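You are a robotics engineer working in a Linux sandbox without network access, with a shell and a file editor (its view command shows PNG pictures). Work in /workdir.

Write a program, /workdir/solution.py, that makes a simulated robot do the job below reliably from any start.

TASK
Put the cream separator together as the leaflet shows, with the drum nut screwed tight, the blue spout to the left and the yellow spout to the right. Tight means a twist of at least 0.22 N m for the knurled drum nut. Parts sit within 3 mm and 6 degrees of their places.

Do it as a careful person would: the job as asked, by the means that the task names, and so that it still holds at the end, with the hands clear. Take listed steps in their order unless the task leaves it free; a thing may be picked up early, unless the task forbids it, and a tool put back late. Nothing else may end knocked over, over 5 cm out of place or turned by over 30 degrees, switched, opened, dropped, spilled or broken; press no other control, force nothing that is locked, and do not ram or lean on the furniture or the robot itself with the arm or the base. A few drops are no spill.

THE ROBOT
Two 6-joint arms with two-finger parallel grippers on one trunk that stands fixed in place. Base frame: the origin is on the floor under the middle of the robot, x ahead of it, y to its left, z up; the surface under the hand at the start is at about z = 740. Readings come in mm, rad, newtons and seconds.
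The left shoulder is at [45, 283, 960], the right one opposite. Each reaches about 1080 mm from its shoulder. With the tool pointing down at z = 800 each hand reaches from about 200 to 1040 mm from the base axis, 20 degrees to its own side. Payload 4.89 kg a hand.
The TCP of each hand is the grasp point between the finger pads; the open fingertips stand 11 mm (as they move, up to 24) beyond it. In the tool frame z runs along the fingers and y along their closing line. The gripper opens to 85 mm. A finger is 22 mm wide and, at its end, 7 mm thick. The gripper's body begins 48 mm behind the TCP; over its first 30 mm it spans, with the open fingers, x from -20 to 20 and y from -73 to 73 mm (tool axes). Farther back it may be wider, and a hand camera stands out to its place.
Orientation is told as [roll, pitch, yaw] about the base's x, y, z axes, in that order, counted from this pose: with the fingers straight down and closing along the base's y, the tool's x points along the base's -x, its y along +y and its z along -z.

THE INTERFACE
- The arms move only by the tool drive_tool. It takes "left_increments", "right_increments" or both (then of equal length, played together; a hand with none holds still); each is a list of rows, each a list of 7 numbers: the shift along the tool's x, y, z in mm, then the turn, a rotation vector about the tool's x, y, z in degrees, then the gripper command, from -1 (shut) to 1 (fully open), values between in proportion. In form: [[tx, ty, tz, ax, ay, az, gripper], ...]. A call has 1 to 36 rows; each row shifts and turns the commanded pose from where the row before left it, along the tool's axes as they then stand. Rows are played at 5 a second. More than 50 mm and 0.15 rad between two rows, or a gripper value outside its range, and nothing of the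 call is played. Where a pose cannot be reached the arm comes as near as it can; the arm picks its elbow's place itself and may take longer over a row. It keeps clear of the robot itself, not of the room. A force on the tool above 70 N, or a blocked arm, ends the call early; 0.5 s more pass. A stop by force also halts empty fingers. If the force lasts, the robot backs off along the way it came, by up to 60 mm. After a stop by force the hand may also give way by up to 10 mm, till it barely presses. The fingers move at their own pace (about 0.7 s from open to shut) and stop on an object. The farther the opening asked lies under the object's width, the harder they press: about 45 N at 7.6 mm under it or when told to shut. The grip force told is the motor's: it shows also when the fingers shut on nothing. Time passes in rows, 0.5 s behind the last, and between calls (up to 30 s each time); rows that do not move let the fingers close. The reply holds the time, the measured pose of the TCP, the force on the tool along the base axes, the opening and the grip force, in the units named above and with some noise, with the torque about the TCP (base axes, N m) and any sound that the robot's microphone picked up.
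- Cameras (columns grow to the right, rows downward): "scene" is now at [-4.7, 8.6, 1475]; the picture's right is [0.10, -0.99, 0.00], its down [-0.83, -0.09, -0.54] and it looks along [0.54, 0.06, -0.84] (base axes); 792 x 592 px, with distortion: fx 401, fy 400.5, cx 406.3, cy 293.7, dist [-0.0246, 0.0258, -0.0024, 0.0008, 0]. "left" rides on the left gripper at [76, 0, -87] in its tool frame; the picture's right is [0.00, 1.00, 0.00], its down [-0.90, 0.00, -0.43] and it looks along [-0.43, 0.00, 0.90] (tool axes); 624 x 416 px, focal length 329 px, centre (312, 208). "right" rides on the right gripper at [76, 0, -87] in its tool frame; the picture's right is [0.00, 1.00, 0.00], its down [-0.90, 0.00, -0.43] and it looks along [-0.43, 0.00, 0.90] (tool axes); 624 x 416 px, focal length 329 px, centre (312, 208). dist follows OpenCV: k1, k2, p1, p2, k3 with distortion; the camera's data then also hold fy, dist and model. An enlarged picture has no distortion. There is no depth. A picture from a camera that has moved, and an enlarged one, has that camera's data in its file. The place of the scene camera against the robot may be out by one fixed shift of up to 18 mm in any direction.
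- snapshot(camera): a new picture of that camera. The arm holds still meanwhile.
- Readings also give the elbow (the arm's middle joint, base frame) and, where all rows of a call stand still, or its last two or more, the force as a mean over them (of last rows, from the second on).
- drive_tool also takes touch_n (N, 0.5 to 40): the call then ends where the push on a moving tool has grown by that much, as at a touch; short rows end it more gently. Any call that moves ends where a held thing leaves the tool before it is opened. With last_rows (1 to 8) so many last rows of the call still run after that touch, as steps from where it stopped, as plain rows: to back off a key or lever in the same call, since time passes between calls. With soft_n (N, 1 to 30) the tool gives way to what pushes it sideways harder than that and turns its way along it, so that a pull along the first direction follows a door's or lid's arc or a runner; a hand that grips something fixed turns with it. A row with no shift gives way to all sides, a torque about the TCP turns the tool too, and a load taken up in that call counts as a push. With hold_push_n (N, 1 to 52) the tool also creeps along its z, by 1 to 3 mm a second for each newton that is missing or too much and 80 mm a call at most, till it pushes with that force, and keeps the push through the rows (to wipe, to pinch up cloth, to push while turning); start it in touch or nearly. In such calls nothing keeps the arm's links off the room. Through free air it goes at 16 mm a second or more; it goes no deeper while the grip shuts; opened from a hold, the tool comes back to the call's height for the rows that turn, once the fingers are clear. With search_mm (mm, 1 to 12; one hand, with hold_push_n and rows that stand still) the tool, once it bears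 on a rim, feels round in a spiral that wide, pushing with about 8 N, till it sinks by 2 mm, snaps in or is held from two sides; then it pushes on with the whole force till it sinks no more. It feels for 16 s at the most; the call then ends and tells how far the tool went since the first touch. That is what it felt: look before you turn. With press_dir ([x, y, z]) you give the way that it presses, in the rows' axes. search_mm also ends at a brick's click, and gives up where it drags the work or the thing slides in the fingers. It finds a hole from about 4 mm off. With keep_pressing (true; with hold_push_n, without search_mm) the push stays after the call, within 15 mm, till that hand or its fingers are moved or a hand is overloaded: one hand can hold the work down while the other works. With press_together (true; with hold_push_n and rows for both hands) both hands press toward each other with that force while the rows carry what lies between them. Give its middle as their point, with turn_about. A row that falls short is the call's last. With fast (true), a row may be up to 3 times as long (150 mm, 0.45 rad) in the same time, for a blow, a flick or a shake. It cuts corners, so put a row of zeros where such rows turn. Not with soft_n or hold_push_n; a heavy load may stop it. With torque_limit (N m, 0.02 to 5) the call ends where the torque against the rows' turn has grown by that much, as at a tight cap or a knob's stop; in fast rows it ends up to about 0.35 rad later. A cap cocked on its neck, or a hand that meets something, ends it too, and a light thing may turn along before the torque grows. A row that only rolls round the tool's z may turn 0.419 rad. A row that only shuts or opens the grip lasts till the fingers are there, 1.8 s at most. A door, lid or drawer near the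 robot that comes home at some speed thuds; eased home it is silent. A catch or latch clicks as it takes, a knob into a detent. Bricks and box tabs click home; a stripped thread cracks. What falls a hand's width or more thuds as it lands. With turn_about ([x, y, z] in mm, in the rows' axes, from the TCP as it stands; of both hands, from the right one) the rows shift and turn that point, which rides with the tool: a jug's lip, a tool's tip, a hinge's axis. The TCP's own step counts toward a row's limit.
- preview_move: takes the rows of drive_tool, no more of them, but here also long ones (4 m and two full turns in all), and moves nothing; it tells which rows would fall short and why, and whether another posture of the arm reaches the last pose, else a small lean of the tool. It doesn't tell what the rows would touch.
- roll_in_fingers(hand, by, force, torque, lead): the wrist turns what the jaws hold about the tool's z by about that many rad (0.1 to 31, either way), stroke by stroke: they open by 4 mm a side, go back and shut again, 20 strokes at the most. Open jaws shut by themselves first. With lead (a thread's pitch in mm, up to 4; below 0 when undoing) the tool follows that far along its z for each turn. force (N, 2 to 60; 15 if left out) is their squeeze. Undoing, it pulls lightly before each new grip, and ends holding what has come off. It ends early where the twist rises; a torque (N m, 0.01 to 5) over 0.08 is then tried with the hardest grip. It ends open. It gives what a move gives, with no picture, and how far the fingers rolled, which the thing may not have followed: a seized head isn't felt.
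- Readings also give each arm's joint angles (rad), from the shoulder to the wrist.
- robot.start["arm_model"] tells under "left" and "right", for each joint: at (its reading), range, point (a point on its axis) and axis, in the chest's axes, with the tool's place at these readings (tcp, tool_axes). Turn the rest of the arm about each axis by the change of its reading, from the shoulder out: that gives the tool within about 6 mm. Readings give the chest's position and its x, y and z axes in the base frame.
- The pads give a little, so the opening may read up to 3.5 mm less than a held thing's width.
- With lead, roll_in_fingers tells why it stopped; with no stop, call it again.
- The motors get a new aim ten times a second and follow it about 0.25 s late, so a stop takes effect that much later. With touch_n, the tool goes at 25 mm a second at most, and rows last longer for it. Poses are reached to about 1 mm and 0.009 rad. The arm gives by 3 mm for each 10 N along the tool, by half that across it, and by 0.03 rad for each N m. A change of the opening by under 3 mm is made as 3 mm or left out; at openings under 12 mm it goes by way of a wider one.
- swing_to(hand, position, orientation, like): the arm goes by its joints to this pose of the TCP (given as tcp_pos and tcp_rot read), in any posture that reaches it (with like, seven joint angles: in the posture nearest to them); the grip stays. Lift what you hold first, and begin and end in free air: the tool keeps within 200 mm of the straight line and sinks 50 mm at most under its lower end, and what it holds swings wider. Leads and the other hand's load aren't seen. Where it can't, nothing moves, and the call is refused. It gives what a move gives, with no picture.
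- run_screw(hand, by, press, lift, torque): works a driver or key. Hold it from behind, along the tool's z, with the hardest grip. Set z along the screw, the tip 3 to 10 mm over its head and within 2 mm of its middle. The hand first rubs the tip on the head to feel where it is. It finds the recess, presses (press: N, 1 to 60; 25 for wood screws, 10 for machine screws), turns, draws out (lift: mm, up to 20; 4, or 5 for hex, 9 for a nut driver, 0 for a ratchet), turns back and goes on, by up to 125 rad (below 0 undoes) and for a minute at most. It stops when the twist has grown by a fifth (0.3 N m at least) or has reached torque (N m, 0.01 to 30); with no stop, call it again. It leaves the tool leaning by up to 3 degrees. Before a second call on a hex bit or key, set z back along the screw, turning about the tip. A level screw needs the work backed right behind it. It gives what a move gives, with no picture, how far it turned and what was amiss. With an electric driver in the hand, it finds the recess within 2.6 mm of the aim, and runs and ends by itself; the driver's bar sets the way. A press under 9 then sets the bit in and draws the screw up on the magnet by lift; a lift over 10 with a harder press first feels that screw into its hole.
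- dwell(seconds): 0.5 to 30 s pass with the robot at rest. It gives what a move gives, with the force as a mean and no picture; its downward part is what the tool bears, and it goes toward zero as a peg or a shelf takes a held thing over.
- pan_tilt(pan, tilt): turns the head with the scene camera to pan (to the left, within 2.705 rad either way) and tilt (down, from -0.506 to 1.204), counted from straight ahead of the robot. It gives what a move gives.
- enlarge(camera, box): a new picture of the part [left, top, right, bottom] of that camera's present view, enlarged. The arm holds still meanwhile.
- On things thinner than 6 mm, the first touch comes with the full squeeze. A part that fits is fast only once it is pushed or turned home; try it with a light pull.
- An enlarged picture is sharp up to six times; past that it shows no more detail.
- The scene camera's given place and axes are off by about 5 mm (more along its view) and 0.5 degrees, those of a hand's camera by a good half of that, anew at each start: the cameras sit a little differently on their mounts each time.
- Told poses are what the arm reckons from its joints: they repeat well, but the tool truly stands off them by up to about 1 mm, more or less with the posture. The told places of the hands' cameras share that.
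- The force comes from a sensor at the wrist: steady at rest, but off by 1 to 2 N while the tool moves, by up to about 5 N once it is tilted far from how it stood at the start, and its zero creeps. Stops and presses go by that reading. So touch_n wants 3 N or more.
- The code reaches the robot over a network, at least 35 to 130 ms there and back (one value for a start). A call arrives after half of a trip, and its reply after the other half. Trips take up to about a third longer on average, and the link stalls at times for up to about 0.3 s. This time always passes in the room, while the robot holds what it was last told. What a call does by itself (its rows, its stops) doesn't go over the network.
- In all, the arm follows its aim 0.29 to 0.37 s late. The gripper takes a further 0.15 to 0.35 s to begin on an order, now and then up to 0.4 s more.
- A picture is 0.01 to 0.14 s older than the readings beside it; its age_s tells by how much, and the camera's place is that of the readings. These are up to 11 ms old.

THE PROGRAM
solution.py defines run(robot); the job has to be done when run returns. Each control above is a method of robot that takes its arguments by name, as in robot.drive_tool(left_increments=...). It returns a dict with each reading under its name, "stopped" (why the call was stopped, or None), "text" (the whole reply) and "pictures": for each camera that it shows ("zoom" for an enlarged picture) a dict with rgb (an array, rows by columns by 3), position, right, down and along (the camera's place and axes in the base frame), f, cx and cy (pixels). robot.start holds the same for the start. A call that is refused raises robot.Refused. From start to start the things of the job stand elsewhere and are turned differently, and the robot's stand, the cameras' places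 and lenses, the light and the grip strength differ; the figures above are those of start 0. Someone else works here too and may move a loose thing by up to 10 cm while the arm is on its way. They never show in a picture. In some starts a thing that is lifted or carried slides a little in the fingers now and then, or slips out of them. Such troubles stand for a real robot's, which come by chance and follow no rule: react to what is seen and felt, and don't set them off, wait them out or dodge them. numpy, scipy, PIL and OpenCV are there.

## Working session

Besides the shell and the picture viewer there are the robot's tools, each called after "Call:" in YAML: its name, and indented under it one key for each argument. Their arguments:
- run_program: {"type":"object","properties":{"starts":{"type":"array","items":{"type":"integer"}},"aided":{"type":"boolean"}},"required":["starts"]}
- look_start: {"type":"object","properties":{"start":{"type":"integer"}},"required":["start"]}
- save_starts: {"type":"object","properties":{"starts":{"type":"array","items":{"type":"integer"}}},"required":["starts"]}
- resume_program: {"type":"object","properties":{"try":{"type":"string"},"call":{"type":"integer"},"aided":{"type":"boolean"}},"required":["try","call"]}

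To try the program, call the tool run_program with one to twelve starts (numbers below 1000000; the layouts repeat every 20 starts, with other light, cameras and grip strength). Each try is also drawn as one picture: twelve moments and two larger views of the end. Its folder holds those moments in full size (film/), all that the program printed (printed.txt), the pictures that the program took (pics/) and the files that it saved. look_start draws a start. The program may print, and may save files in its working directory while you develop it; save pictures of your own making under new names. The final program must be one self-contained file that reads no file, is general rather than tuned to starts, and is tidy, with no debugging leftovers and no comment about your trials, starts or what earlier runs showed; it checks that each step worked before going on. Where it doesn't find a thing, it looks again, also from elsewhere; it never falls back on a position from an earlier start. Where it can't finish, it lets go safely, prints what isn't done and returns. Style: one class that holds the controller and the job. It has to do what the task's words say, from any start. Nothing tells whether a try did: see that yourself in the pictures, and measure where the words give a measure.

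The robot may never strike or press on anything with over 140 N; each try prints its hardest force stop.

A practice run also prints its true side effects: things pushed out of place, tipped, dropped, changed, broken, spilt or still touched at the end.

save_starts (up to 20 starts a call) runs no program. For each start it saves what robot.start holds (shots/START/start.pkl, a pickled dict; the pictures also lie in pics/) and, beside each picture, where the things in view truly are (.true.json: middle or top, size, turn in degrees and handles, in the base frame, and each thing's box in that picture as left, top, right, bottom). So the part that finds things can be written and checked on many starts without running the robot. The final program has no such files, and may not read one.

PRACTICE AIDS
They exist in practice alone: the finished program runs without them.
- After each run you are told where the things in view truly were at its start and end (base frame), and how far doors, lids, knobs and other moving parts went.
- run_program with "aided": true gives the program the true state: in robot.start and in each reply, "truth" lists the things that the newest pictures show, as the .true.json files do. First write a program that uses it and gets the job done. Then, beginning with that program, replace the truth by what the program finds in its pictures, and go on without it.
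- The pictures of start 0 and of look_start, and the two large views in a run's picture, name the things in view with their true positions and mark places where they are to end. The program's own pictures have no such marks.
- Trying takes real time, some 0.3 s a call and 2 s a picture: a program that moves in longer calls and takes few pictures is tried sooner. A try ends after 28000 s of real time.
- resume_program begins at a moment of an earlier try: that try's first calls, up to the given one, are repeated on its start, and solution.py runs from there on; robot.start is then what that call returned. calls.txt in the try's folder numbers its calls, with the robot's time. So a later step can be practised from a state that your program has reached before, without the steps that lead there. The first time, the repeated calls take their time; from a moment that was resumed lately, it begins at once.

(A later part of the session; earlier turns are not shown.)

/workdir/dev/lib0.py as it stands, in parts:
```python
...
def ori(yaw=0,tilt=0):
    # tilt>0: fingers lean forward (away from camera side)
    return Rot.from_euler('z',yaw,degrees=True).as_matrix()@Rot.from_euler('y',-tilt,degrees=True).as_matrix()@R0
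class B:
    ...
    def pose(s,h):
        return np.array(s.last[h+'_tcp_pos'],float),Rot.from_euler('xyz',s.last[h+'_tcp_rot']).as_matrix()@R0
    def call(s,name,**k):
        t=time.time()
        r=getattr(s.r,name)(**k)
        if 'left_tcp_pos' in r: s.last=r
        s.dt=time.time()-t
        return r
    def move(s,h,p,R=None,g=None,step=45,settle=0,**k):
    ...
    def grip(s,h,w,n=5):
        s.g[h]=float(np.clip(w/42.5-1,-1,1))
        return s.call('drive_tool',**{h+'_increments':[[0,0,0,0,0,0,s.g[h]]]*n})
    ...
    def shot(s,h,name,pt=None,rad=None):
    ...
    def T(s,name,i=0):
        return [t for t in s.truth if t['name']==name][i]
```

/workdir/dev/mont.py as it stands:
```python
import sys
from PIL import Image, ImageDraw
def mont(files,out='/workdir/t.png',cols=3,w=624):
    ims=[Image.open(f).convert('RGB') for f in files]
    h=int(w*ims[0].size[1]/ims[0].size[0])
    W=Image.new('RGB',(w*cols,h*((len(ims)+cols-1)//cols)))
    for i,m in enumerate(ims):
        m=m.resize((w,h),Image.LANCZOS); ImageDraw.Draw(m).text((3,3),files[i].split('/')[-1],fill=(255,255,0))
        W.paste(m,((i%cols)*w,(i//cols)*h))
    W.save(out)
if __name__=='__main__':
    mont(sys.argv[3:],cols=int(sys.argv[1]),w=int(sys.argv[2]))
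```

Call:
resume_program:
  try: "007_start0"
  call: 169
  aided: true

```text
start 0: the program ran to its end; ended at 386 s after 11 calls; force stops 0; side effects: none; picture: runs/008_start0/film.png
truly, at the start (base frame, mm): separator motor middle [470.0, 100.0, 792.0], turned -90.0 degrees; drum base middle [295.0, -92.0, 799.0], turned -84.0 degrees; rubber seal middle [273.0, 176.0, 759.0], turned -95.0 degrees; cone disc middle [456.0, -133.0, 753.0], turned -81.0 degrees; cone disc middle [608.0, -107.0, 753.0], turned 73.0 degrees; cone disc middle [472.0, -225.0, 753.0], turned -77.0 degrees; cone disc middle [559.0, -359.0, 753.0], turned -50.0 degrees; cone disc middle [611.0, 94.0, 753.0], turned 35.0 degrees; cone disc middle [612.0, -256.0, 753.0], turned 150.0 degrees; parting disc middle [516.0, -473.0, 755.0], turned -49.0 degrees; drum hood middle [443.0, -322.0, 786.0], turned -89.0 degrees; skim milk spout middle [310.0, 429.0, 777.0], turned 93.0 degrees; cream spout middle [299.0, -271.0, 763.0], turned -87.0 degrees; float chamber middle [584.0, 266.0, 771.0], turned -5.0 degrees; float middle [427.0, 423.0, 752.0], turned -173.0 degrees; milk bowl middle [596.0, 506.0, 781.0], turned 113.0 degrees
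truly, at the end (base frame, mm): separator motor middle [470.0, 100.0, 792.0], turned -90.0 degrees; drum base middle [470.0, 100.0, 873.0], turned -90.0 degrees; rubber seal middle [470.0, 101.0, 825.0], turned -37.0 degrees; cone disc middle [470.0, 101.0, 848.0], turned 75.0 degrees; cone disc middle [470.0, 100.0, 872.0], turned 126.0 degrees; cone disc middle [470.0, 101.0, 880.0], turned 151.0 degrees; drum hood middle [470.0, 100.0, 874.0], turned -90.0 degrees; skim milk spout middle [310.0, 429.0, 777.0], turned 93.0 degrees; cream spout middle [299.0, -271.0, 763.0], turned -87.0 degrees; float chamber middle [584.0, 266.0, 771.0], turned -5.0 degrees; float middle [427.0, 423.0, 752.0], turned -173.0 degrees; milk bowl middle [596.0, 506.0, 781.0], turned 113.0 degrees; milk stopper middle [281.0, 264.0, 796.0], turned -94.0 degrees; knurled drum nut middle [470.0, 100.0, 927.0], turned -28.0 degrees; drying board middle [276.0, 209.0, 751.0], turned -95.0 degrees; leaflet middle [778.0, -71.0, 873.0], turned -91.0 degrees
roll 310.9 [470.8, 100.4, 948.9] [0.007, -0.006, 0.424] F [-0.4, 0.0, 0.1] [-0.02, -0.07, 0.01] w 54.8 0.1  {'fingers rolled': 9.006, 'strokes': 5}
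    ['fingers rolled: 9.006', 'strokes: 5']
n0 [('separator motor', [470.0, 100.0, 792.0], [156.0, 156.0, 104.0], -90.0, 0), ('drum base', [470.0, 101.0, 873.0], [94.0, 94.0, 119.0], -90.0, 0), ('drum hood', [470.0, 100.0, 874.0], [78.0, 78.0, 92.0], -90.0, 0)]
roll 354.6 [470.8, 100.8, 947.5] [0.012, -0.005, 0.859] F [-0.4, 0.3, -0.3] [-0.06, -0.04, 0.03] w 54.8 0.0  {'fingers rolled': 9.006, 'strokes': 5}
    ['fingers rolled: 9.006', 'strokes: 5']
n1 [('separator motor', [470.0, 100.0, 792.0], [156.0, 156.0, 104.0], -90.0, 0), ('drum base', [470.0, 101.0, 873.0], [94.0, 94.0, 119.0], -91.0, 0), ('drum hood', [470.0, 100.0, 874.0], [78.0, 78.0, 92.0], -90.0, 0)]
roll 370.2 [470.6, 100.6, 947.1] [0.007, -0.007, 0.857] F [-0.1, 0.7, -0.8] [-0.13, -0.02, 0.01] w 55.2 0.1 the twist at the wrist rose to the torque asked for {'fingers rolled': 0.663, 'strokes': 2}
    ['fingers rolled: 0.663', 'strokes: 2', 'stopped: the twist at the wrist rose to the torque asked for']
n2 [('separator motor', [470.0, 100.0, 792.0], [156.0, 156.0, 104.0], -90.0, 0), ('drum base', [470.0, 100.0, 873.0], [94.0, 94.0, 119.0], -89.0, 0), ('drum hood', [470.0, 100.0, 874.0], [78.0, 78.0, 92.0], -89.0, 0)]
roll 383.9 [470.5, 100.6, 947.2] [0.003, -0.007, 0.794] F [0.2, -0.3, 0.0] [0.03, 0.04, 0.02] w 55.2 0.1 the twist at the wrist rose to the torque asked for {'fingers rolled': 0.0, 'strokes': 2}
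    ['fingers rolled: 0.0', 'strokes: 2', 'stopped: the twist at the wrist rose to the torque asked for']
n3 [('separator motor', [470.0, 100.0, 792.0], [156.0, 156.0, 104.0], -90.0, 0), ('drum base', [470.0, 100.0, 873.0], [94.0, 94.0, 119.0], -90.0, 0), ('drum hood', [470.0, 100.0, 874.0], [78.0, 78.0, 92.0], -90.0, 0)]
ndone [('separator motor', [470.0, 100.0, 792.0], [156.0, 156.0, 104.0], -90.0, 0), ('drum base', [470.0, 100.0, 873.0], [94.0, 94.0, 119.0], -90.0, 0), ('drum hood', [470.0, 100.0, 874.0], [78.0, 78.0, 92.0], -90.0, 0)]
```

```bash
cd /workdir; tail -2 runs/008_start0/calls.txt
cat > dev/e5.py <<'E'
def tip(w): return 11+np.sqrt(57.5**2-(37-(85-w)/2)**2)-44
def Z(a): return Rot.from_euler('z',a,degrees=True).as_matrix()[:2,:2]
def run(robot):
    b=B(robot); h='left'
    b.call('dwell',seconds=.5)
    def P(tag,r):
        print(tag,r['clock'],r[h+'_tcp_pos'],'F',r[h+'_wrist_force'],r[h+'_moment'],'w',r[h+'_width'],r[h+'_finger_force'],(r['stopped'] or '')[:20],[l for l in r['text'].split('\n') if not l.startswith(('left','right','chest','head','clock','stopped'))])
    def S(n,*a,hand=None):
        p=b.shot(hand or h,n,*a); L=[(x['centre'],x['yaw'],x['tilt']) for x in p['truth'] if x['name']==watch]; print(n,L); return L
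    def other(): return 'right' if h=='left' else 'left'
    def sg(): return 1 if h=='left' else -1
    M=np.array([470.2,100.2])
    def do(name,tag,c,off,yaw0,yaw1,ztip,w,pre,seat,under,hand):
        nonlocal watch,h
        watch=name; h=hand; c=np.array(c,float)
        o=other()
        b.move(o,[470,100-sg()*330,1000],ori(sg()*90,0),g=1)
        b.move(h,[*(c+Z(yaw0)@[0,off]),1080],ori(yaw0),g=pre/42.5-1)
        z=740+ztip+tip(w); p=c+Z(yaw0)@[0,off]
        b.move(h,[*p,z+70],settle=1); S(tag+'_h')
        P('pre',b.move(h,[*p,z],step=20,settle=1)); S(tag+'_pre')
        P('g',b.grip(h,0,2))
        zt=z-740+under
        b.move(h,[*p,zt]); p=M+Z(yaw1)@[0,off]
        P('over',b.move(h,[*p,zt],ori(yaw1),settle=2)); S(tag+'_over')
        b.move(o,[470,100-sg()*190,under+25],ori(sg()*90,72),settle=1); S(tag+'_under',[*M,under+15],75 if tag not in('float','plug') else 40,hand=o)
        b.move(o,[470,100-sg()*330,1000],ori(sg()*90,0))
        b.move(h,[*p,z-740+seat+25],step=20,touch_n=6)
        P('low',b.move(h,[*p,z-740+seat-14],step=3,touch_n=6,soft_n=2)); S(tag+'_low')
        P('open',b.grip(h,pre,2))
        b.move(h,[*p,zt+10]); b.move(h,[*M,zt+10],ori(yaw1),g=1,settle=1); S(tag+'_done')
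    watch=None
    b.move('right',[470,-230,1000],ori(0))
    do('skim milk spout','blue',[311,400.3],-62.5,-90,-93,39,2.5,16,840,980,'left')
    b.move('left',[470,430,1080],ori(0))
    do('cream spout','yel',[297.8,-242],62.5,90,87,17,2.5,16,888,990,'right')
    b.move('right',[470,-230,1080],ori(0))
    do('float chamber','cham',[584.5,266],0,0,0,44,57,72,915,990,'left')
    do('float','float',[426.5,423.5],0,0,0,15.5,13,24,945,1020,'left')
    do('milk bowl','bowl',[596,506.4],0,0,0,14,21,36,972,1040,'left')
    do('milk stopper','plug',[280.7,263.8],0,0,0,88,25,42,985,1090,'left')
E
cat dev/lib0.py dev/e5.py > solution.py
```

```text
179 386.2 s drive_tool
180 386.3 s enlarge
```

Call:
resume_program:
  try: "008_start0"
  call: 180
  aided: true

```text
start 0: the program ran to its end; ended at 590 s after 124 calls; force stops 0; side effects: none; picture: runs/009_start0/film.png
truly, at the start (base frame, mm): separator motor middle [470.0, 100.0, 792.0], turned -90.0 degrees; drum base middle [295.0, -92.0, 799.0], turned -84.0 degrees; rubber seal middle [273.0, 176.0, 759.0], turned -95.0 degrees; cone disc middle [456.0, -133.0, 753.0], turned -81.0 degrees; cone disc middle [608.0, -107.0, 753.0], turned 73.0 degrees; cone disc middle [472.0, -225.0, 753.0], turned -77.0 degrees; cone disc middle [559.0, -359.0, 753.0], turned -50.0 degrees; cone disc middle [611.0, 94.0, 753.0], turned 35.0 degrees; cone disc middle [612.0, -256.0, 753.0], turned 150.0 degrees; parting disc middle [516.0, -473.0, 755.0], turned -49.0 degrees; drum hood middle [443.0, -322.0, 786.0], turned -89.0 degrees; skim milk spout middle [310.0, 429.0, 777.0], turned 93.0 degrees; cream spout middle [299.0, -271.0, 763.0], turned -87.0 degrees; float chamber middle [584.0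, 266.0, 771.0], turned -5.0 degrees; float middle [427.0, 423.0, 752.0], turned -173.0 degrees; milk bowl middle [596.0, 506.0, 781.0], turned 113.0 degrees
truly, at the end (base frame, mm): separator motor middle [470.0, 100.0, 792.0], turned -90.0 degrees; drum base middle [469.0, 101.0, 873.0], turned -90.0 degrees; rubber seal middle [469.0, 101.0, 825.0], turned -37.0 degrees; drum hood middle [470.0, 100.0, 874.0], turned -90.0 degrees; skim milk spout middle [310.0, 429.0, 777.0], turned 93.0 degrees; cream spout middle [299.0, -271.0, 763.0], turned -87.0 degrees; float chamber middle [519.0, 91.0, 892.0], turned -21.0 degrees; milk bowl middle [268.0, 91.0, 785.0], turned 62.0 degrees; milk stopper middle [698.0, 342.0, 751.0], turned 135.0 degrees; knurled drum nut middle [469.0, 101.0, 927.0], turned -28.0 degrees; leaflet middle [778.0, -71.0, 873.0], turned -91.0 degrees
], -5.0, 0)]
open 494.1 [470.7, 99.9, 969.6] F [-0.7, 0.3, -0.4] [-0.03, -0.12, 0.01] w 72.8 0.2  []
cham_done [([470.0, 100.0, 937.0], -5.0, 0)]
float_h [([427.0, 423.0, 752.0], -173.0, 0)]
pre 504.2 [426.8, 423.4, 780.2] F [-0.6, 0.1, -0.4] [-0.02, -0.09, 0.01] w 24.0 0.0  []
float_pre [([427.0, 423.0, 752.0], -173.0, 0)]
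g 506.2 [426.8, 423.5, 780.3] F [-0.5, 0.2, -0.4] [-0.02, -0.09, 0.0] w 12.8 45.3  []
over 511.1 [471.5, 100.1, 1059.4] F [-0.5, 0.1, -0.9] [-0.01, -0.08, 0.01] w 12.8 44.8  []
float_over [([471.0, 100.0, 1031.0], -173.0, 0)]
float_under [([471.0, 100.0, 1031.0], -173.0, 0)]
STOP stopped in row 14 (left hand): the force on the tool changed by as much as was asked; the commanded pose now lies on the row's line, as far along as the tool got
low 522.9 [470.0, 100.4, 977.1] F [-0.3, 0.0, 0.6] [-0.01, -0.11, 0.01] w 12.8 44.4 stopped in row 14 (l []
float_low [([470.0, 100.0, 949.0], -174.0, 0)]
open 524.6 [469.9, 100.5, 977.1] F [-0.8, 0.3, -0.4] [-0.02, -0.11, -0.01] w 23.2 0.0  []
float_done [([538.0, 87.0, 892.0], -132.0, 77)]
bowl_h [([596.0, 506.0, 781.0], 113.0, 0)]
pre 535.1 [596.1, 506.4, 778.2] F [0.2, 0.3, -0.5] [-0.05, 0.01, 0.0] w 36.5 0.1  []
bowl_pre [([596.0, 506.0, 781.0], 113.0, 0)]
g 536.9 [596.1, 506.4, 778.2] F [-0.2, 0.7, -0.2] [-0.06, -0.02, 0.01] w 20.8 44.3  []
over 542.2 [469.4, 100.8, 1075.6] F [-0.4, 0.5, -2.1] [-0.07, -0.06, -0.01] w 20.8 45.2  []
bowl_over [([469.0, 101.0, 1079.0], 109.0, 0)]
bowl_under [([469.0, 101.0, 1079.0], 109.0, 0)]
low 553.8 [470.3, 99.1, 996.6] F [-0.7, 0.3, -1.9] [-0.04, -0.12, 0.0] w 20.8 45.1  []
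bowl_low [([470.0, 99.0, 999.0], 109.0, 0)]
open 555.6 [470.1, 99.0, 996.7] F [-1.1, 0.1, -0.3] [-0.03, -0.12, 0.0] w 36.5 0.1  []
bowl_done [([268.0, 91.0, 785.0], 62.0, 177)]
plug_h [([281.0, 264.0, 796.0], -94.0, 0)]
pre 565.7 [280.1, 263.6, 852.0] F [-0.5, 0.2, -0.1] [-0.02, -0.08, 0.01] w 42.5 0.1  []
plug_pre [([281.0, 264.0, 796.0], -94.0, 0)]
g 567.7 [280.0, 263.6, 852.1] F [-0.6, 0.2, 0.0] [-0.04, -0.1, 0.01] w 22.0 45.0  []
over 572.4 [470.8, 100.5, 1202.1] F [-1.0, 0.6, -1.0] [-0.1, -0.14, 0.0] w 22.0 44.7  []
plug_over [([471.0, 101.0, 1147.0], -95.0, 0)]
plug_under [([471.0, 101.0, 1147.0], -95.0, 0)]
low 585.5 [470.1, 98.9, 1082.8] F [-0.3, 0.0, -0.4] [0.01, -0.04, 0.01] w 22.0 45.1  []
plug_low [([470.0, 99.0, 1027.0], -95.0, 0)]
open 587.3 [469.9, 99.1, 1083.0] F [-0.6, -0.1, -0.2] [0.02, -0.09, 0.01] w 42.5 0.0  ['heard: thud']
plug_done [([698.0, 342.0, 751.0], 135.0, 89)]
```

```bash
cd /workdir/runs/009_start0; head -30 printed.txt | cut -c1-170; python3 ../../dev/mont.py 3 520 blue_h.png blue_pre.png yel_pre.png cham_under.png float_under.png bowl_under.png plug_under.png bowl_pre.png plug_over.png
```

```text
blue_h [([310.0, 429.0, 777.0], 93.0, 0)]
pre 398.1 [255.0, 400.4, 1066.6] F [-0.4, -0.1, 0.0] [0.01, -0.06, 0.01] w 16.5 0.1  []
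blue_pre [([310.0, 429.0, 777.0], 93.0, 0)]
g 399.9 [255.0, 400.4, 1066.6] F [-0.4, 0.2, -0.3] [-0.02, -0.08, 0.0] w 0.0 32.0  []
over 403.6 [407.9, 103.5, 1043.1] F [-0.4, 0.7, -0.5] [-0.1, -0.06, -0.01] w 0.0 32.0  []
blue_over [([310.0, 429.0, 777.0], 93.0, 0)]
blue_under [([310.0, 429.0, 777.0], 93.0, 0)]
STOP stopped in row 14 (left hand): the force on the tool changed by as much as was asked; the commanded pose now lies on the row's line, as far along as the tool got
low 418.2 [407.8, 103.7, 894.6] F [-2.0, 0.1, -0.3] [0.0, -0.16, 0.0] w 0.0 32.1 stopped in row 14 (l []
blue_low [([310.0, 429.0, 777.0], 93.0, 0)]
open 420.0 [407.4, 103.8, 894.9] F [-3.4, -0.2, 1.0] [0.01, -0.28, -0.02] w 15.5 0.0  []
blue_done [([310.0, 429.0, 777.0], 93.0, 0)]
yel_h [([299.0, -271.0, 763.0], -87.0, 0)]
pre 435.5 [234.9, -243.0, 824.1] F [-0.2, -0.2, 0.4] [0.02, -0.03, 0.0] w 15.5 0.1  []
yel_pre [([299.0, -271.0, 763.0], -87.0, 0)]
g 437.2 [234.8, -243.0, 824.1] F [-0.1, -0.3, 0.5] [0.04, -0.03, 0.0] w 0.0 36.3  []
over 441.9 [408.7, 103.6, 1029.9] F [-0.2, -0.7, -0.7] [0.1, -0.02, 0.01] w 0.0 36.1  []
yel_over [([299.0, -271.0, 763.0], -87.0, 0)]
yel_under [([299.0, -271.0, 763.0], -87.0, 0)]
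low 455.0 [408.2, 103.7, 915.8] F [-0.3, -0.1, 0.1] [0.0, -0.02, 0.03] w 0.0 36.0  []
yel_low [([299.0, -271.0, 763.0], -87.0, 0)]
open 456.7 [408.2, 103.7, 915.8] F [-0.2, 0.1, 0.2] [-0.03, -0.01, 0.03] w 16.0 0.1  []
yel_done [([299.0, -271.0, 763.0], -87.0, 0)]
cham_h [([584.0, 266.0, 771.0], -5.0, 0)]
pre 473.6 [584.7, 265.6, 803.6] F [-0.7, 0.2, -0.3] [-0.03, -0.12, 0.02] w 72.5 0.1  []
cham_pre [([584.0, 266.0, 771.0], -5.0, 0)]
g 476.0 [584.6, 265.6, 803.9] F [-1.0, 0.2, 0.7] [0.01, 0.02, 0.03] w 57.5 44.4  []
over 480.1 [470.0, 100.5, 1052.9] F [-0.5, 0.2, -1.2] [-0.03, -0.07, 0.0] w 57.5 44.7  []
cham_over [([469.0, 100.0, 1020.0], -5.0, 0)]
cham_under [([469.0, 101.0, 1020.0], -5.0, 0)]
```

View /workdir/t.png

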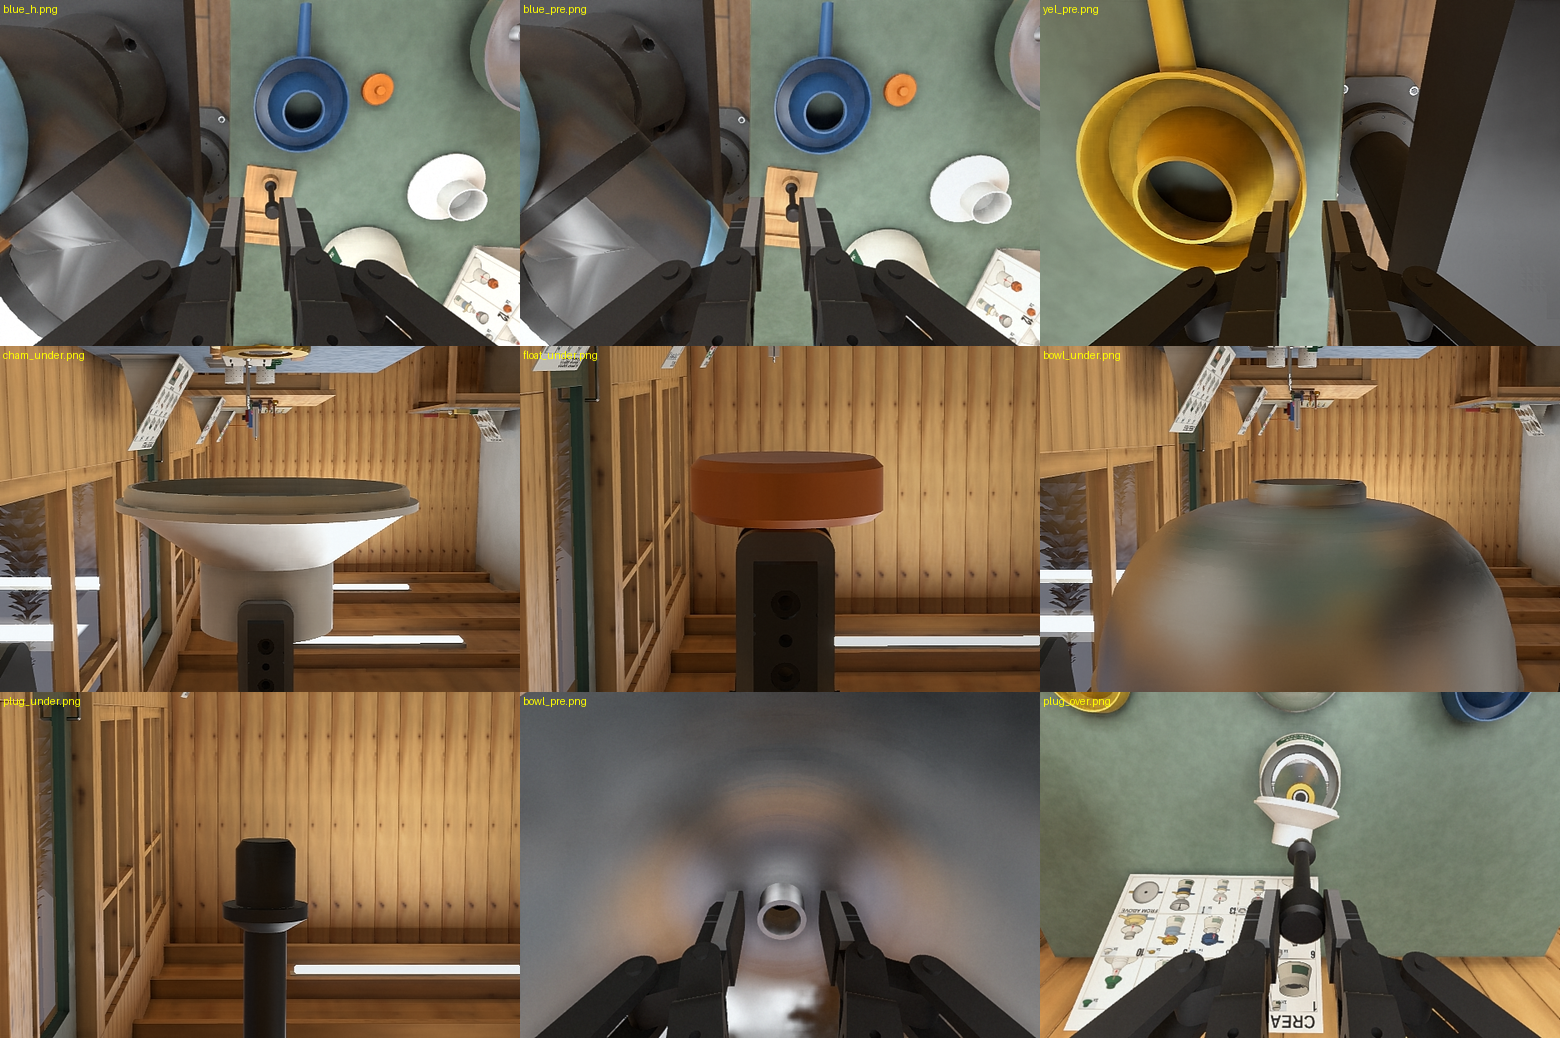

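```bash
cd /workdir; python3 - <<'E'
s=open('dev/e5.py').read()
s=s.replace("[311,400.3],-62.5,","[311,400.3],62.5,").replace("[297.8,-242],62.5,","[297.8,-242],-62.5,")
s=s.replace("    watch=None\n","""    watch=None
    p0,Ra=b.pose('left')
    for tgt in ([248,400,800],[300,400,800],[300,400,1080],[1200,400,800],[350,-300,800]):
        r=b.call('preview_move',left_increments=[[*map(float,Ra.T@(np.array(tgt)-p0)),0,0,0,1]]); print(tgt,round(b.dt,2),r)
""")
open('dev/e5.py','w').write(s)
E
cat dev/lib0.py dev/e5.py > solution.py
```

```text
(no output)
```

Call:
resume_program:
  try: "008_start0"
  call: 180
  aided: true

```text
start 0: the program ran to its end; ended at 593 s after 129 calls; force stops 0; side effects: none; picture: runs/010_start0/film.png
truly, at the start (base frame, mm): separator motor middle [470.0, 100.0, 792.0], turned -90.0 degrees; drum base middle [295.0, -92.0, 799.0], turned -84.0 degrees; rubber seal middle [273.0, 176.0, 759.0], turned -95.0 degrees; cone disc middle [456.0, -133.0, 753.0], turned -81.0 degrees; cone disc middle [608.0, -107.0, 753.0], turned 73.0 degrees; cone disc middle [472.0, -225.0, 753.0], turned -77.0 degrees; cone disc middle [559.0, -359.0, 753.0], turned -50.0 degrees; cone disc middle [611.0, 94.0, 753.0], turned 35.0 degrees; cone disc middle [612.0, -256.0, 753.0], turned 150.0 degrees; parting disc middle [516.0, -473.0, 755.0], turned -49.0 degrees; drum hood middle [443.0, -322.0, 786.0], turned -89.0 degrees; skim milk spout middle [310.0, 429.0, 777.0], turned 93.0 degrees; cream spout middle [299.0, -271.0, 763.0], turned -87.0 degrees; float chamber middle [584.0, 266.0, 771.0], turned -5.0 degrees; float middle [427.0, 423.0, 752.0], turned -173.0 degrees; milk bowl middle [596.0, 506.0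, 781.0], turned 113.0 degrees
truly, at the end (base frame, mm): separator motor middle [470.0, 100.0, 792.0], turned -90.0 degrees; skim milk spout middle [471.0, 129.0, 875.0], turned 90.0 degrees; cream spout middle [471.0, 71.0, 907.0], turned -90.0 degrees; float chamber middle [469.0, 102.0, 944.0], turned -14.0 degrees; milk bowl middle [451.0, 119.0, 1003.0], turned 106.0 degrees; milk stopper middle [434.0, 135.0, 992.0], turned -167.0 degrees; leaflet middle [778.0, -71.0, 873.0], turned -91.0 degrees
.2, -0.1, -0.2] [0.02, 0.01, 0.01] w 12.8 45.3  []
over 512.8 [469.0, 99.5, 1059.3] F [0.0, 0.6, -1.1] [-0.1, -0.01, 0.0] w 12.8 44.6  []
float_over [([469.0, 100.0, 1031.0], -173.0, 0)]
float_under [([469.0, 100.0, 1031.0], -173.0, 0)]
STOP stopped in row 13 (left hand): the force on the tool changed by as much as was asked; the commanded pose now lies on the row's line, as far along as the tool got
low 524.4 [470.2, 100.5, 981.4] F [-0.3, 0.3, 0.9] [-0.06, -0.13, 0.03] w 12.8 45.0 stopped in row 13 (l []
float_low [([470.0, 100.0, 953.0], -174.0, 0)]
open 526.1 [470.0, 100.6, 981.3] F [-0.7, 0.4, -0.5] [-0.08, -0.1, 0.01] w 23.2 0.1  []
float_done [([470.0, 103.0, 954.0], -169.0, 9)]
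bowl_h [([596.0, 506.0, 781.0], 113.0, 0)]
pre 537.1 [595.9, 506.6, 778.5] F [-0.7, 0.2, -0.5] [-0.02, -0.11, 0.01] w 36.5 0.0  []
bowl_pre [([596.0, 506.0, 781.0], 113.0, 0)]
g 539.2 [596.0, 506.6, 778.6] F [-0.3, 0.5, -0.2] [-0.05, -0.1, 0.01] w 20.8 44.4  []
over 544.4 [469.4, 100.2, 1078.9] F [-0.1, 0.2, -1.8] [-0.03, -0.01, 0.0] w 20.8 44.4  []
bowl_over [([470.0, 100.0, 1081.0], 109.0, 1)]
bowl_under [([470.0, 100.0, 1081.0], 109.0, 1)]
STOP stopped in row 12 (left hand): the force on the tool changed by as much as was asked; the commanded pose now lies on the row's line, as far along as the tool got
low 555.5 [470.2, 100.1, 1007.1] F [0.0, 0.1, -1.7] [0.0, 0.03, 0.01] w 20.8 44.8 stopped in row 12 (l []
bowl_low [([470.0, 100.0, 1010.0], 109.0, 4)]
open 557.5 [470.2, 100.2, 1007.8] F [-0.3, -0.1, 0.8] [-0.02, -0.05, 0.01] w 36.5 0.4  []
bowl_done [([451.0, 119.0, 1003.0], 106.0, 23)]
plug_h [([281.0, 264.0, 796.0], -94.0, 0)]
pre 567.6 [281.4, 263.5, 851.9] F [-0.2, 0.0, -0.5] [0.0, -0.03, 0.0] w 42.5 0.0  []
plug_pre [([281.0, 264.0, 796.0], -94.0, 0)]
g 569.8 [281.3, 263.5, 852.0] F [-0.2, 0.0, -0.1] [0.0, -0.03, 0.01] w 22.0 44.6  []
over 574.5 [470.8, 99.6, 1203.0] F [-0.7, 0.5, -0.6] [-0.08, -0.1, 0.0] w 22.0 44.7  []
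plug_over [([470.0, 100.0, 1148.0], -95.0, 0)]
plug_under [([470.0, 100.0, 1148.0], -95.0, 0)]
STOP stopped in row 14 (left hand): the force on the tool changed by as much as was asked; the commanded pose now lies on the row's line, as far along as the tool got
low 587.7 [471.0, 100.6, 1086.8] F [-0.4, 0.3, 0.6] [-0.02, -0.1, 0.02] w 22.0 45.3 stopped in row 14 (l []
plug_low [([470.0, 101.0, 1032.0], -95.0, 0)]
open 589.5 [470.9, 100.7, 1086.9] F [-0.7, 0.0, -0.2] [-0.01, -0.11, 0.01] w 42.5 0.1  []
plug_done [([434.0, 135.0, 992.0], -167.0, 102)]
```

```bash
cd /workdir/runs/010_start0; head -38 printed.txt | grep -v STOP | cut -c1-520; python3 ../../dev/mont.py 3 520 blue_over.png blue_under.png blue_done.png yel_under.png yel_done.png cham_done.png float_done.png bowl_under.png bowl_done.png
```

```text
[248, 400, 800] 0.11 {'stopped': None, 'text': "left hand would fall short: row 1 (row 1: the arm would meet the robot's body; short by 62.0 mm and 0.0 rad; another posture of the arm reaches the last pose)", 'left hand would fall short': "row 1 (row 1: the arm would meet the robot's body; short by 62.0 mm and 0.0 rad; another posture of the arm reaches the last pose)", 'truth': [{'name': 'separator motor', 'centre': [470.0, 100.0, 792.0], 'size': [156.0, 156.0, 104.0], 'yaw': -90.0, 'tilt': 0, 'foot_top_z': [740.0
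[300, 400, 800] 0.1 {'stopped': None, 'text': "left hand would fall short: row 1 (row 1: the arm would meet the robot's body; short by 24.0 mm and 0.0 rad; no clear posture reaches the last pose from here; it does with the tool turned by [-0.192, 0.192, 0.0] rad about the base axes)", 'left hand would fall short': "row 1 (row 1: the arm would meet the robot's body; short by 24.0 mm and 0.0 rad; no clear posture reaches the last pose from here; it does with the tool turned by [-0.192, 0.192, 0.0] rad about the base 
[300, 400, 1080] 0.09 {'stopped': None, 'text': 'every row is in reach', 'every row is in reach': '', 'truth': [{'name': 'separator motor', 'centre': [470.0, 100.0, 792.0], 'size': [156.0, 156.0, 104.0], 'yaw': -90.0, 'tilt': 0, 'foot_top_z': [740.0, 844.0]}, {'name': 'drum base', 'centre': [470.0, 100.0, 873.0], 'size': [94.0, 94.0, 119.0], 'yaw': -90.0, 'tilt': 0, 'foot_top_z': [814.0, 933.0]}, {'name': 'rubber seal', 'centre': [470.0, 101.0, 825.0], 'size': [78.0, 78.0, 6.0], 'yaw': -37.0, 'tilt': 0, 'foot_top_z
[1200, 400, 800] 0.13 {'stopped': None, 'text': 'left hand would fall short: row 1 (row 1: joint 3 at its end (1 is at the shoulder); short by 246.0 mm and 0.0 rad; no clear posture reaches the last pose from here)', 'left hand would fall short': 'row 1 (row 1: joint 3 at its end (1 is at the shoulder); short by 246.0 mm and 0.0 rad; no clear posture reaches the last pose from here)', 'truth': [{'name': 'separator motor', 'centre': [470.0, 100.0, 792.0], 'size': [156.0, 156.0, 104.0], 'yaw': -90.0, 'tilt': 0, 'foot
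[350, -300, 800] 0.23 {'stopped': None, 'text': 'left hand would fall short: row 1 (row 1: the arm would meet the other arm; short by 499.0 mm and 0.0 rad; another posture of the arm reaches the last pose)', 'left hand would fall short': 'row 1 (row 1: the arm would meet the other arm; short by 499.0 mm and 0.0 rad; another posture of the arm reaches the last pose)', 'truth': [{'name': 'separator motor', 'centre': [470.0, 100.0, 792.0], 'size': [156.0, 156.0, 104.0], 'yaw': -90.0, 'tilt': 0, 'foot_top_z': [740.0, 8
blue_h [([310.0, 429.0, 777.0], 93.0, 0)]
pre 400.1 [374.0, 399.8, 803.5] F [-0.5, -0.1, -0.3] [0.01, -0.07, 0.01] w 16.5 0.1  []
blue_pre [([310.0, 429.0, 777.0], 93.0, 0)]
g 401.9 [374.0, 399.9, 803.7] F [-0.1, 0.2, 0.5] [-0.03, 0.0, 0.01] w 4.5 42.0  []
over 406.6 [534.4, 97.4, 1042.6] F [-0.5, 0.4, -1.7] [-0.08, -0.13, 0.0] w 4.5 41.2  []
blue_over [([473.0, 130.0, 1014.0], 90.0, 2)]
blue_under [([473.0, 130.0, 1014.0], 90.0, 2)]
low 420.2 [532.0, 96.7, 904.0] F [-0.5, 0.0, -1.2] [-0.01, -0.13, 0.0] w 4.5 42.1 stopped in row 11 (l []
blue_low [([471.0, 129.0, 877.0], 90.0, 1)]
open 422.0 [532.1, 96.7, 904.4] F [-0.3, 0.1, -0.7] [-0.02, -0.05, 0.0] w 16.0 0.1  []
blue_done [([471.0, 129.0, 876.0], 90.0, 1)]
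yel_h [([299.0, -271.0, 763.0], -87.0, 0)]
pre 437.6 [361.1, -242.0, 781.9] F [-0.1, 0.3, -0.4] [-0.05, -0.02, 0.02] w 15.5 0.0  []
yel_pre [([299.0, -271.0, 763.0], -87.0, 0)]
g 439.4 [361.0, -242.0, 781.9] F [-0.2, 0.0, 0.0] [-0.04, -0.02, 0.03] w 4.0 40.6  []
over 444.4 [533.6, 96.5, 1032.6] F [-0.3, -0.3, -1.6] [0.04, -0.1, 0.0] w 4.0 40.6  []
yel_over [([471.0, 71.0, 1013.0], -90.0, 1)]
yel_under [([471.0, 71.0, 1012.0], -90.0, 1)]
low 457.6 [532.1, 97.1, 926.2] F [0.2, -0.1, 0.3] [0.12, -0.03, -0.01] w 4.0 41.2 stopped in row 13 (r []
yel_low [([470.0, 71.0, 907.0], -90.0, 0)]
open 459.3 [532.1, 97.1, 926.3] F [-0.1, -0.1, -0.6] [0.01, -0.01, 0.01] w 16.0 0.1  []
yel_done [([470.0, 71.0, 907.0], -90.0, 0)]
cham_h [([584.0, 266.0, 771.0], -5.0, 0)]
pre 476.1 [584.5, 265.6, 804.1] F [-0.1, -0.3, -0.5] [0.04, -0.03, 0.0] w 72.5 0.1  []
cham_pre [([584.0, 266.0, 771.0], -5.0, 0)]
g 478.6 [584.5, 265.6, 804.3] F [-0.1, -0.2, -0.5] [0.04, -0.08, -0.01] w 57.5 44.2  []
over 482.6 [469.7, 100.4, 1053.7] F [-0.6, 0.1, -1.1] [-0.01, -0.1, 0.01] w 57.5 44.0  []
cham_over [([470.0, 100.0, 1020.0], -5.0, 1)]
cham_under [([470.0, 101.0, 1020.0], -5.0, 1)]
low 494.3 [470.6, 99.8, 974.4] F [-0.3, 0.1, 0.2] [-0.01, -0.07, 0.0] w 57.5 44.3 stopped in row 14 (l []
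```

View /workdir/t.png

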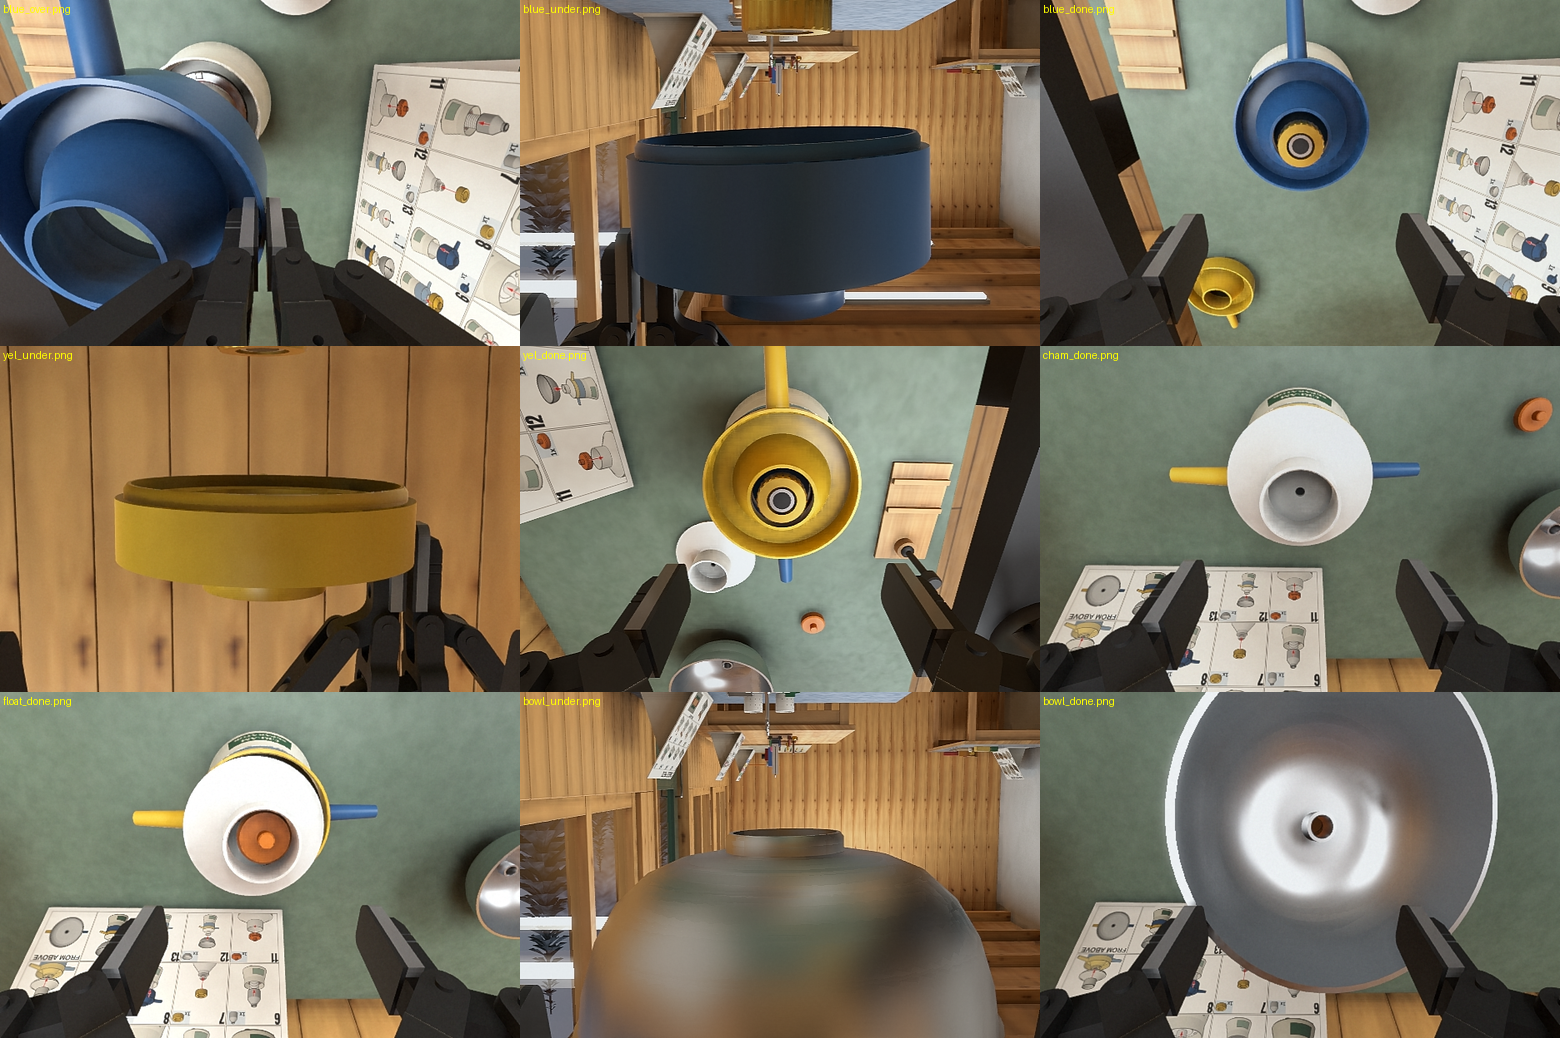

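```bash
cd /workdir
cat > dev/e6.py <<'E'
def Z(a): return Rot.from_euler('z',a,degrees=True).as_matrix()[:2,:2]
def run(robot):
    b=B(robot); h='left'
    def P(tag,r):
        m=[(x['centre'],x['yaw'],x['tilt']) for x in r['truth'] if x['name']=='separator motor']
        print(tag,r['clock'],r[h+'_tcp_pos'],'F',r[h+'_wrist_force'],r[h+'_moment'],'w',r[h+'_width'],(r['stopped'] or '')[:40],m)
    M=np.array(b.T('separator motor')['centre'][:2]); y0=b.T('separator motor')['yaw']; turn=(-90-y0+180)%360-180
    for hh,s in (('left',1),('right',-1)):
        for i,(x,y) in enumerate([(400,60+s*380),(620,60+s*380),(620,60+s*130),(400,60+s*130)]):
            b.move(hh,[x+30,y,1050],ori(0,-20),settle=2); b.shot(hh,f'sv_{hh}{i}')
        b.move(hh,[430,s*430,1080],ori(0))
    a=-turn/2
    p=M+Z(a)@[0,62.5]
    b.move(h,[*p,1000],ori(a),g=18/42.5-1)
    P('pre',b.move(h,[*p,826+24],step=20,settle=1)); b.shot(h,'m_pre')
    P('g',b.grip(h,0,2))
    P('up',b.move(h,[*p,826+26],settle=3))
    for k in range(1,7):
        rows=[[0,0,0,0,0,-turn/30,-1]]*5
        P('turn',b.call('drive_tool',left_increments=rows,turn_about=[0,-62.5,0])); b.shot(h,f'm_{k}')
    P('open',b.grip(h,18,2)); p=b.pose(h)[0]
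    P('up',b.move(h,[p[0],p[1],1000])); b.move(h,[430,430,1080],ori(0)); b.shot('scene','end')
E
cat dev/lib0.py dev/e6.py > solution.py
```

```text
(no output)
```

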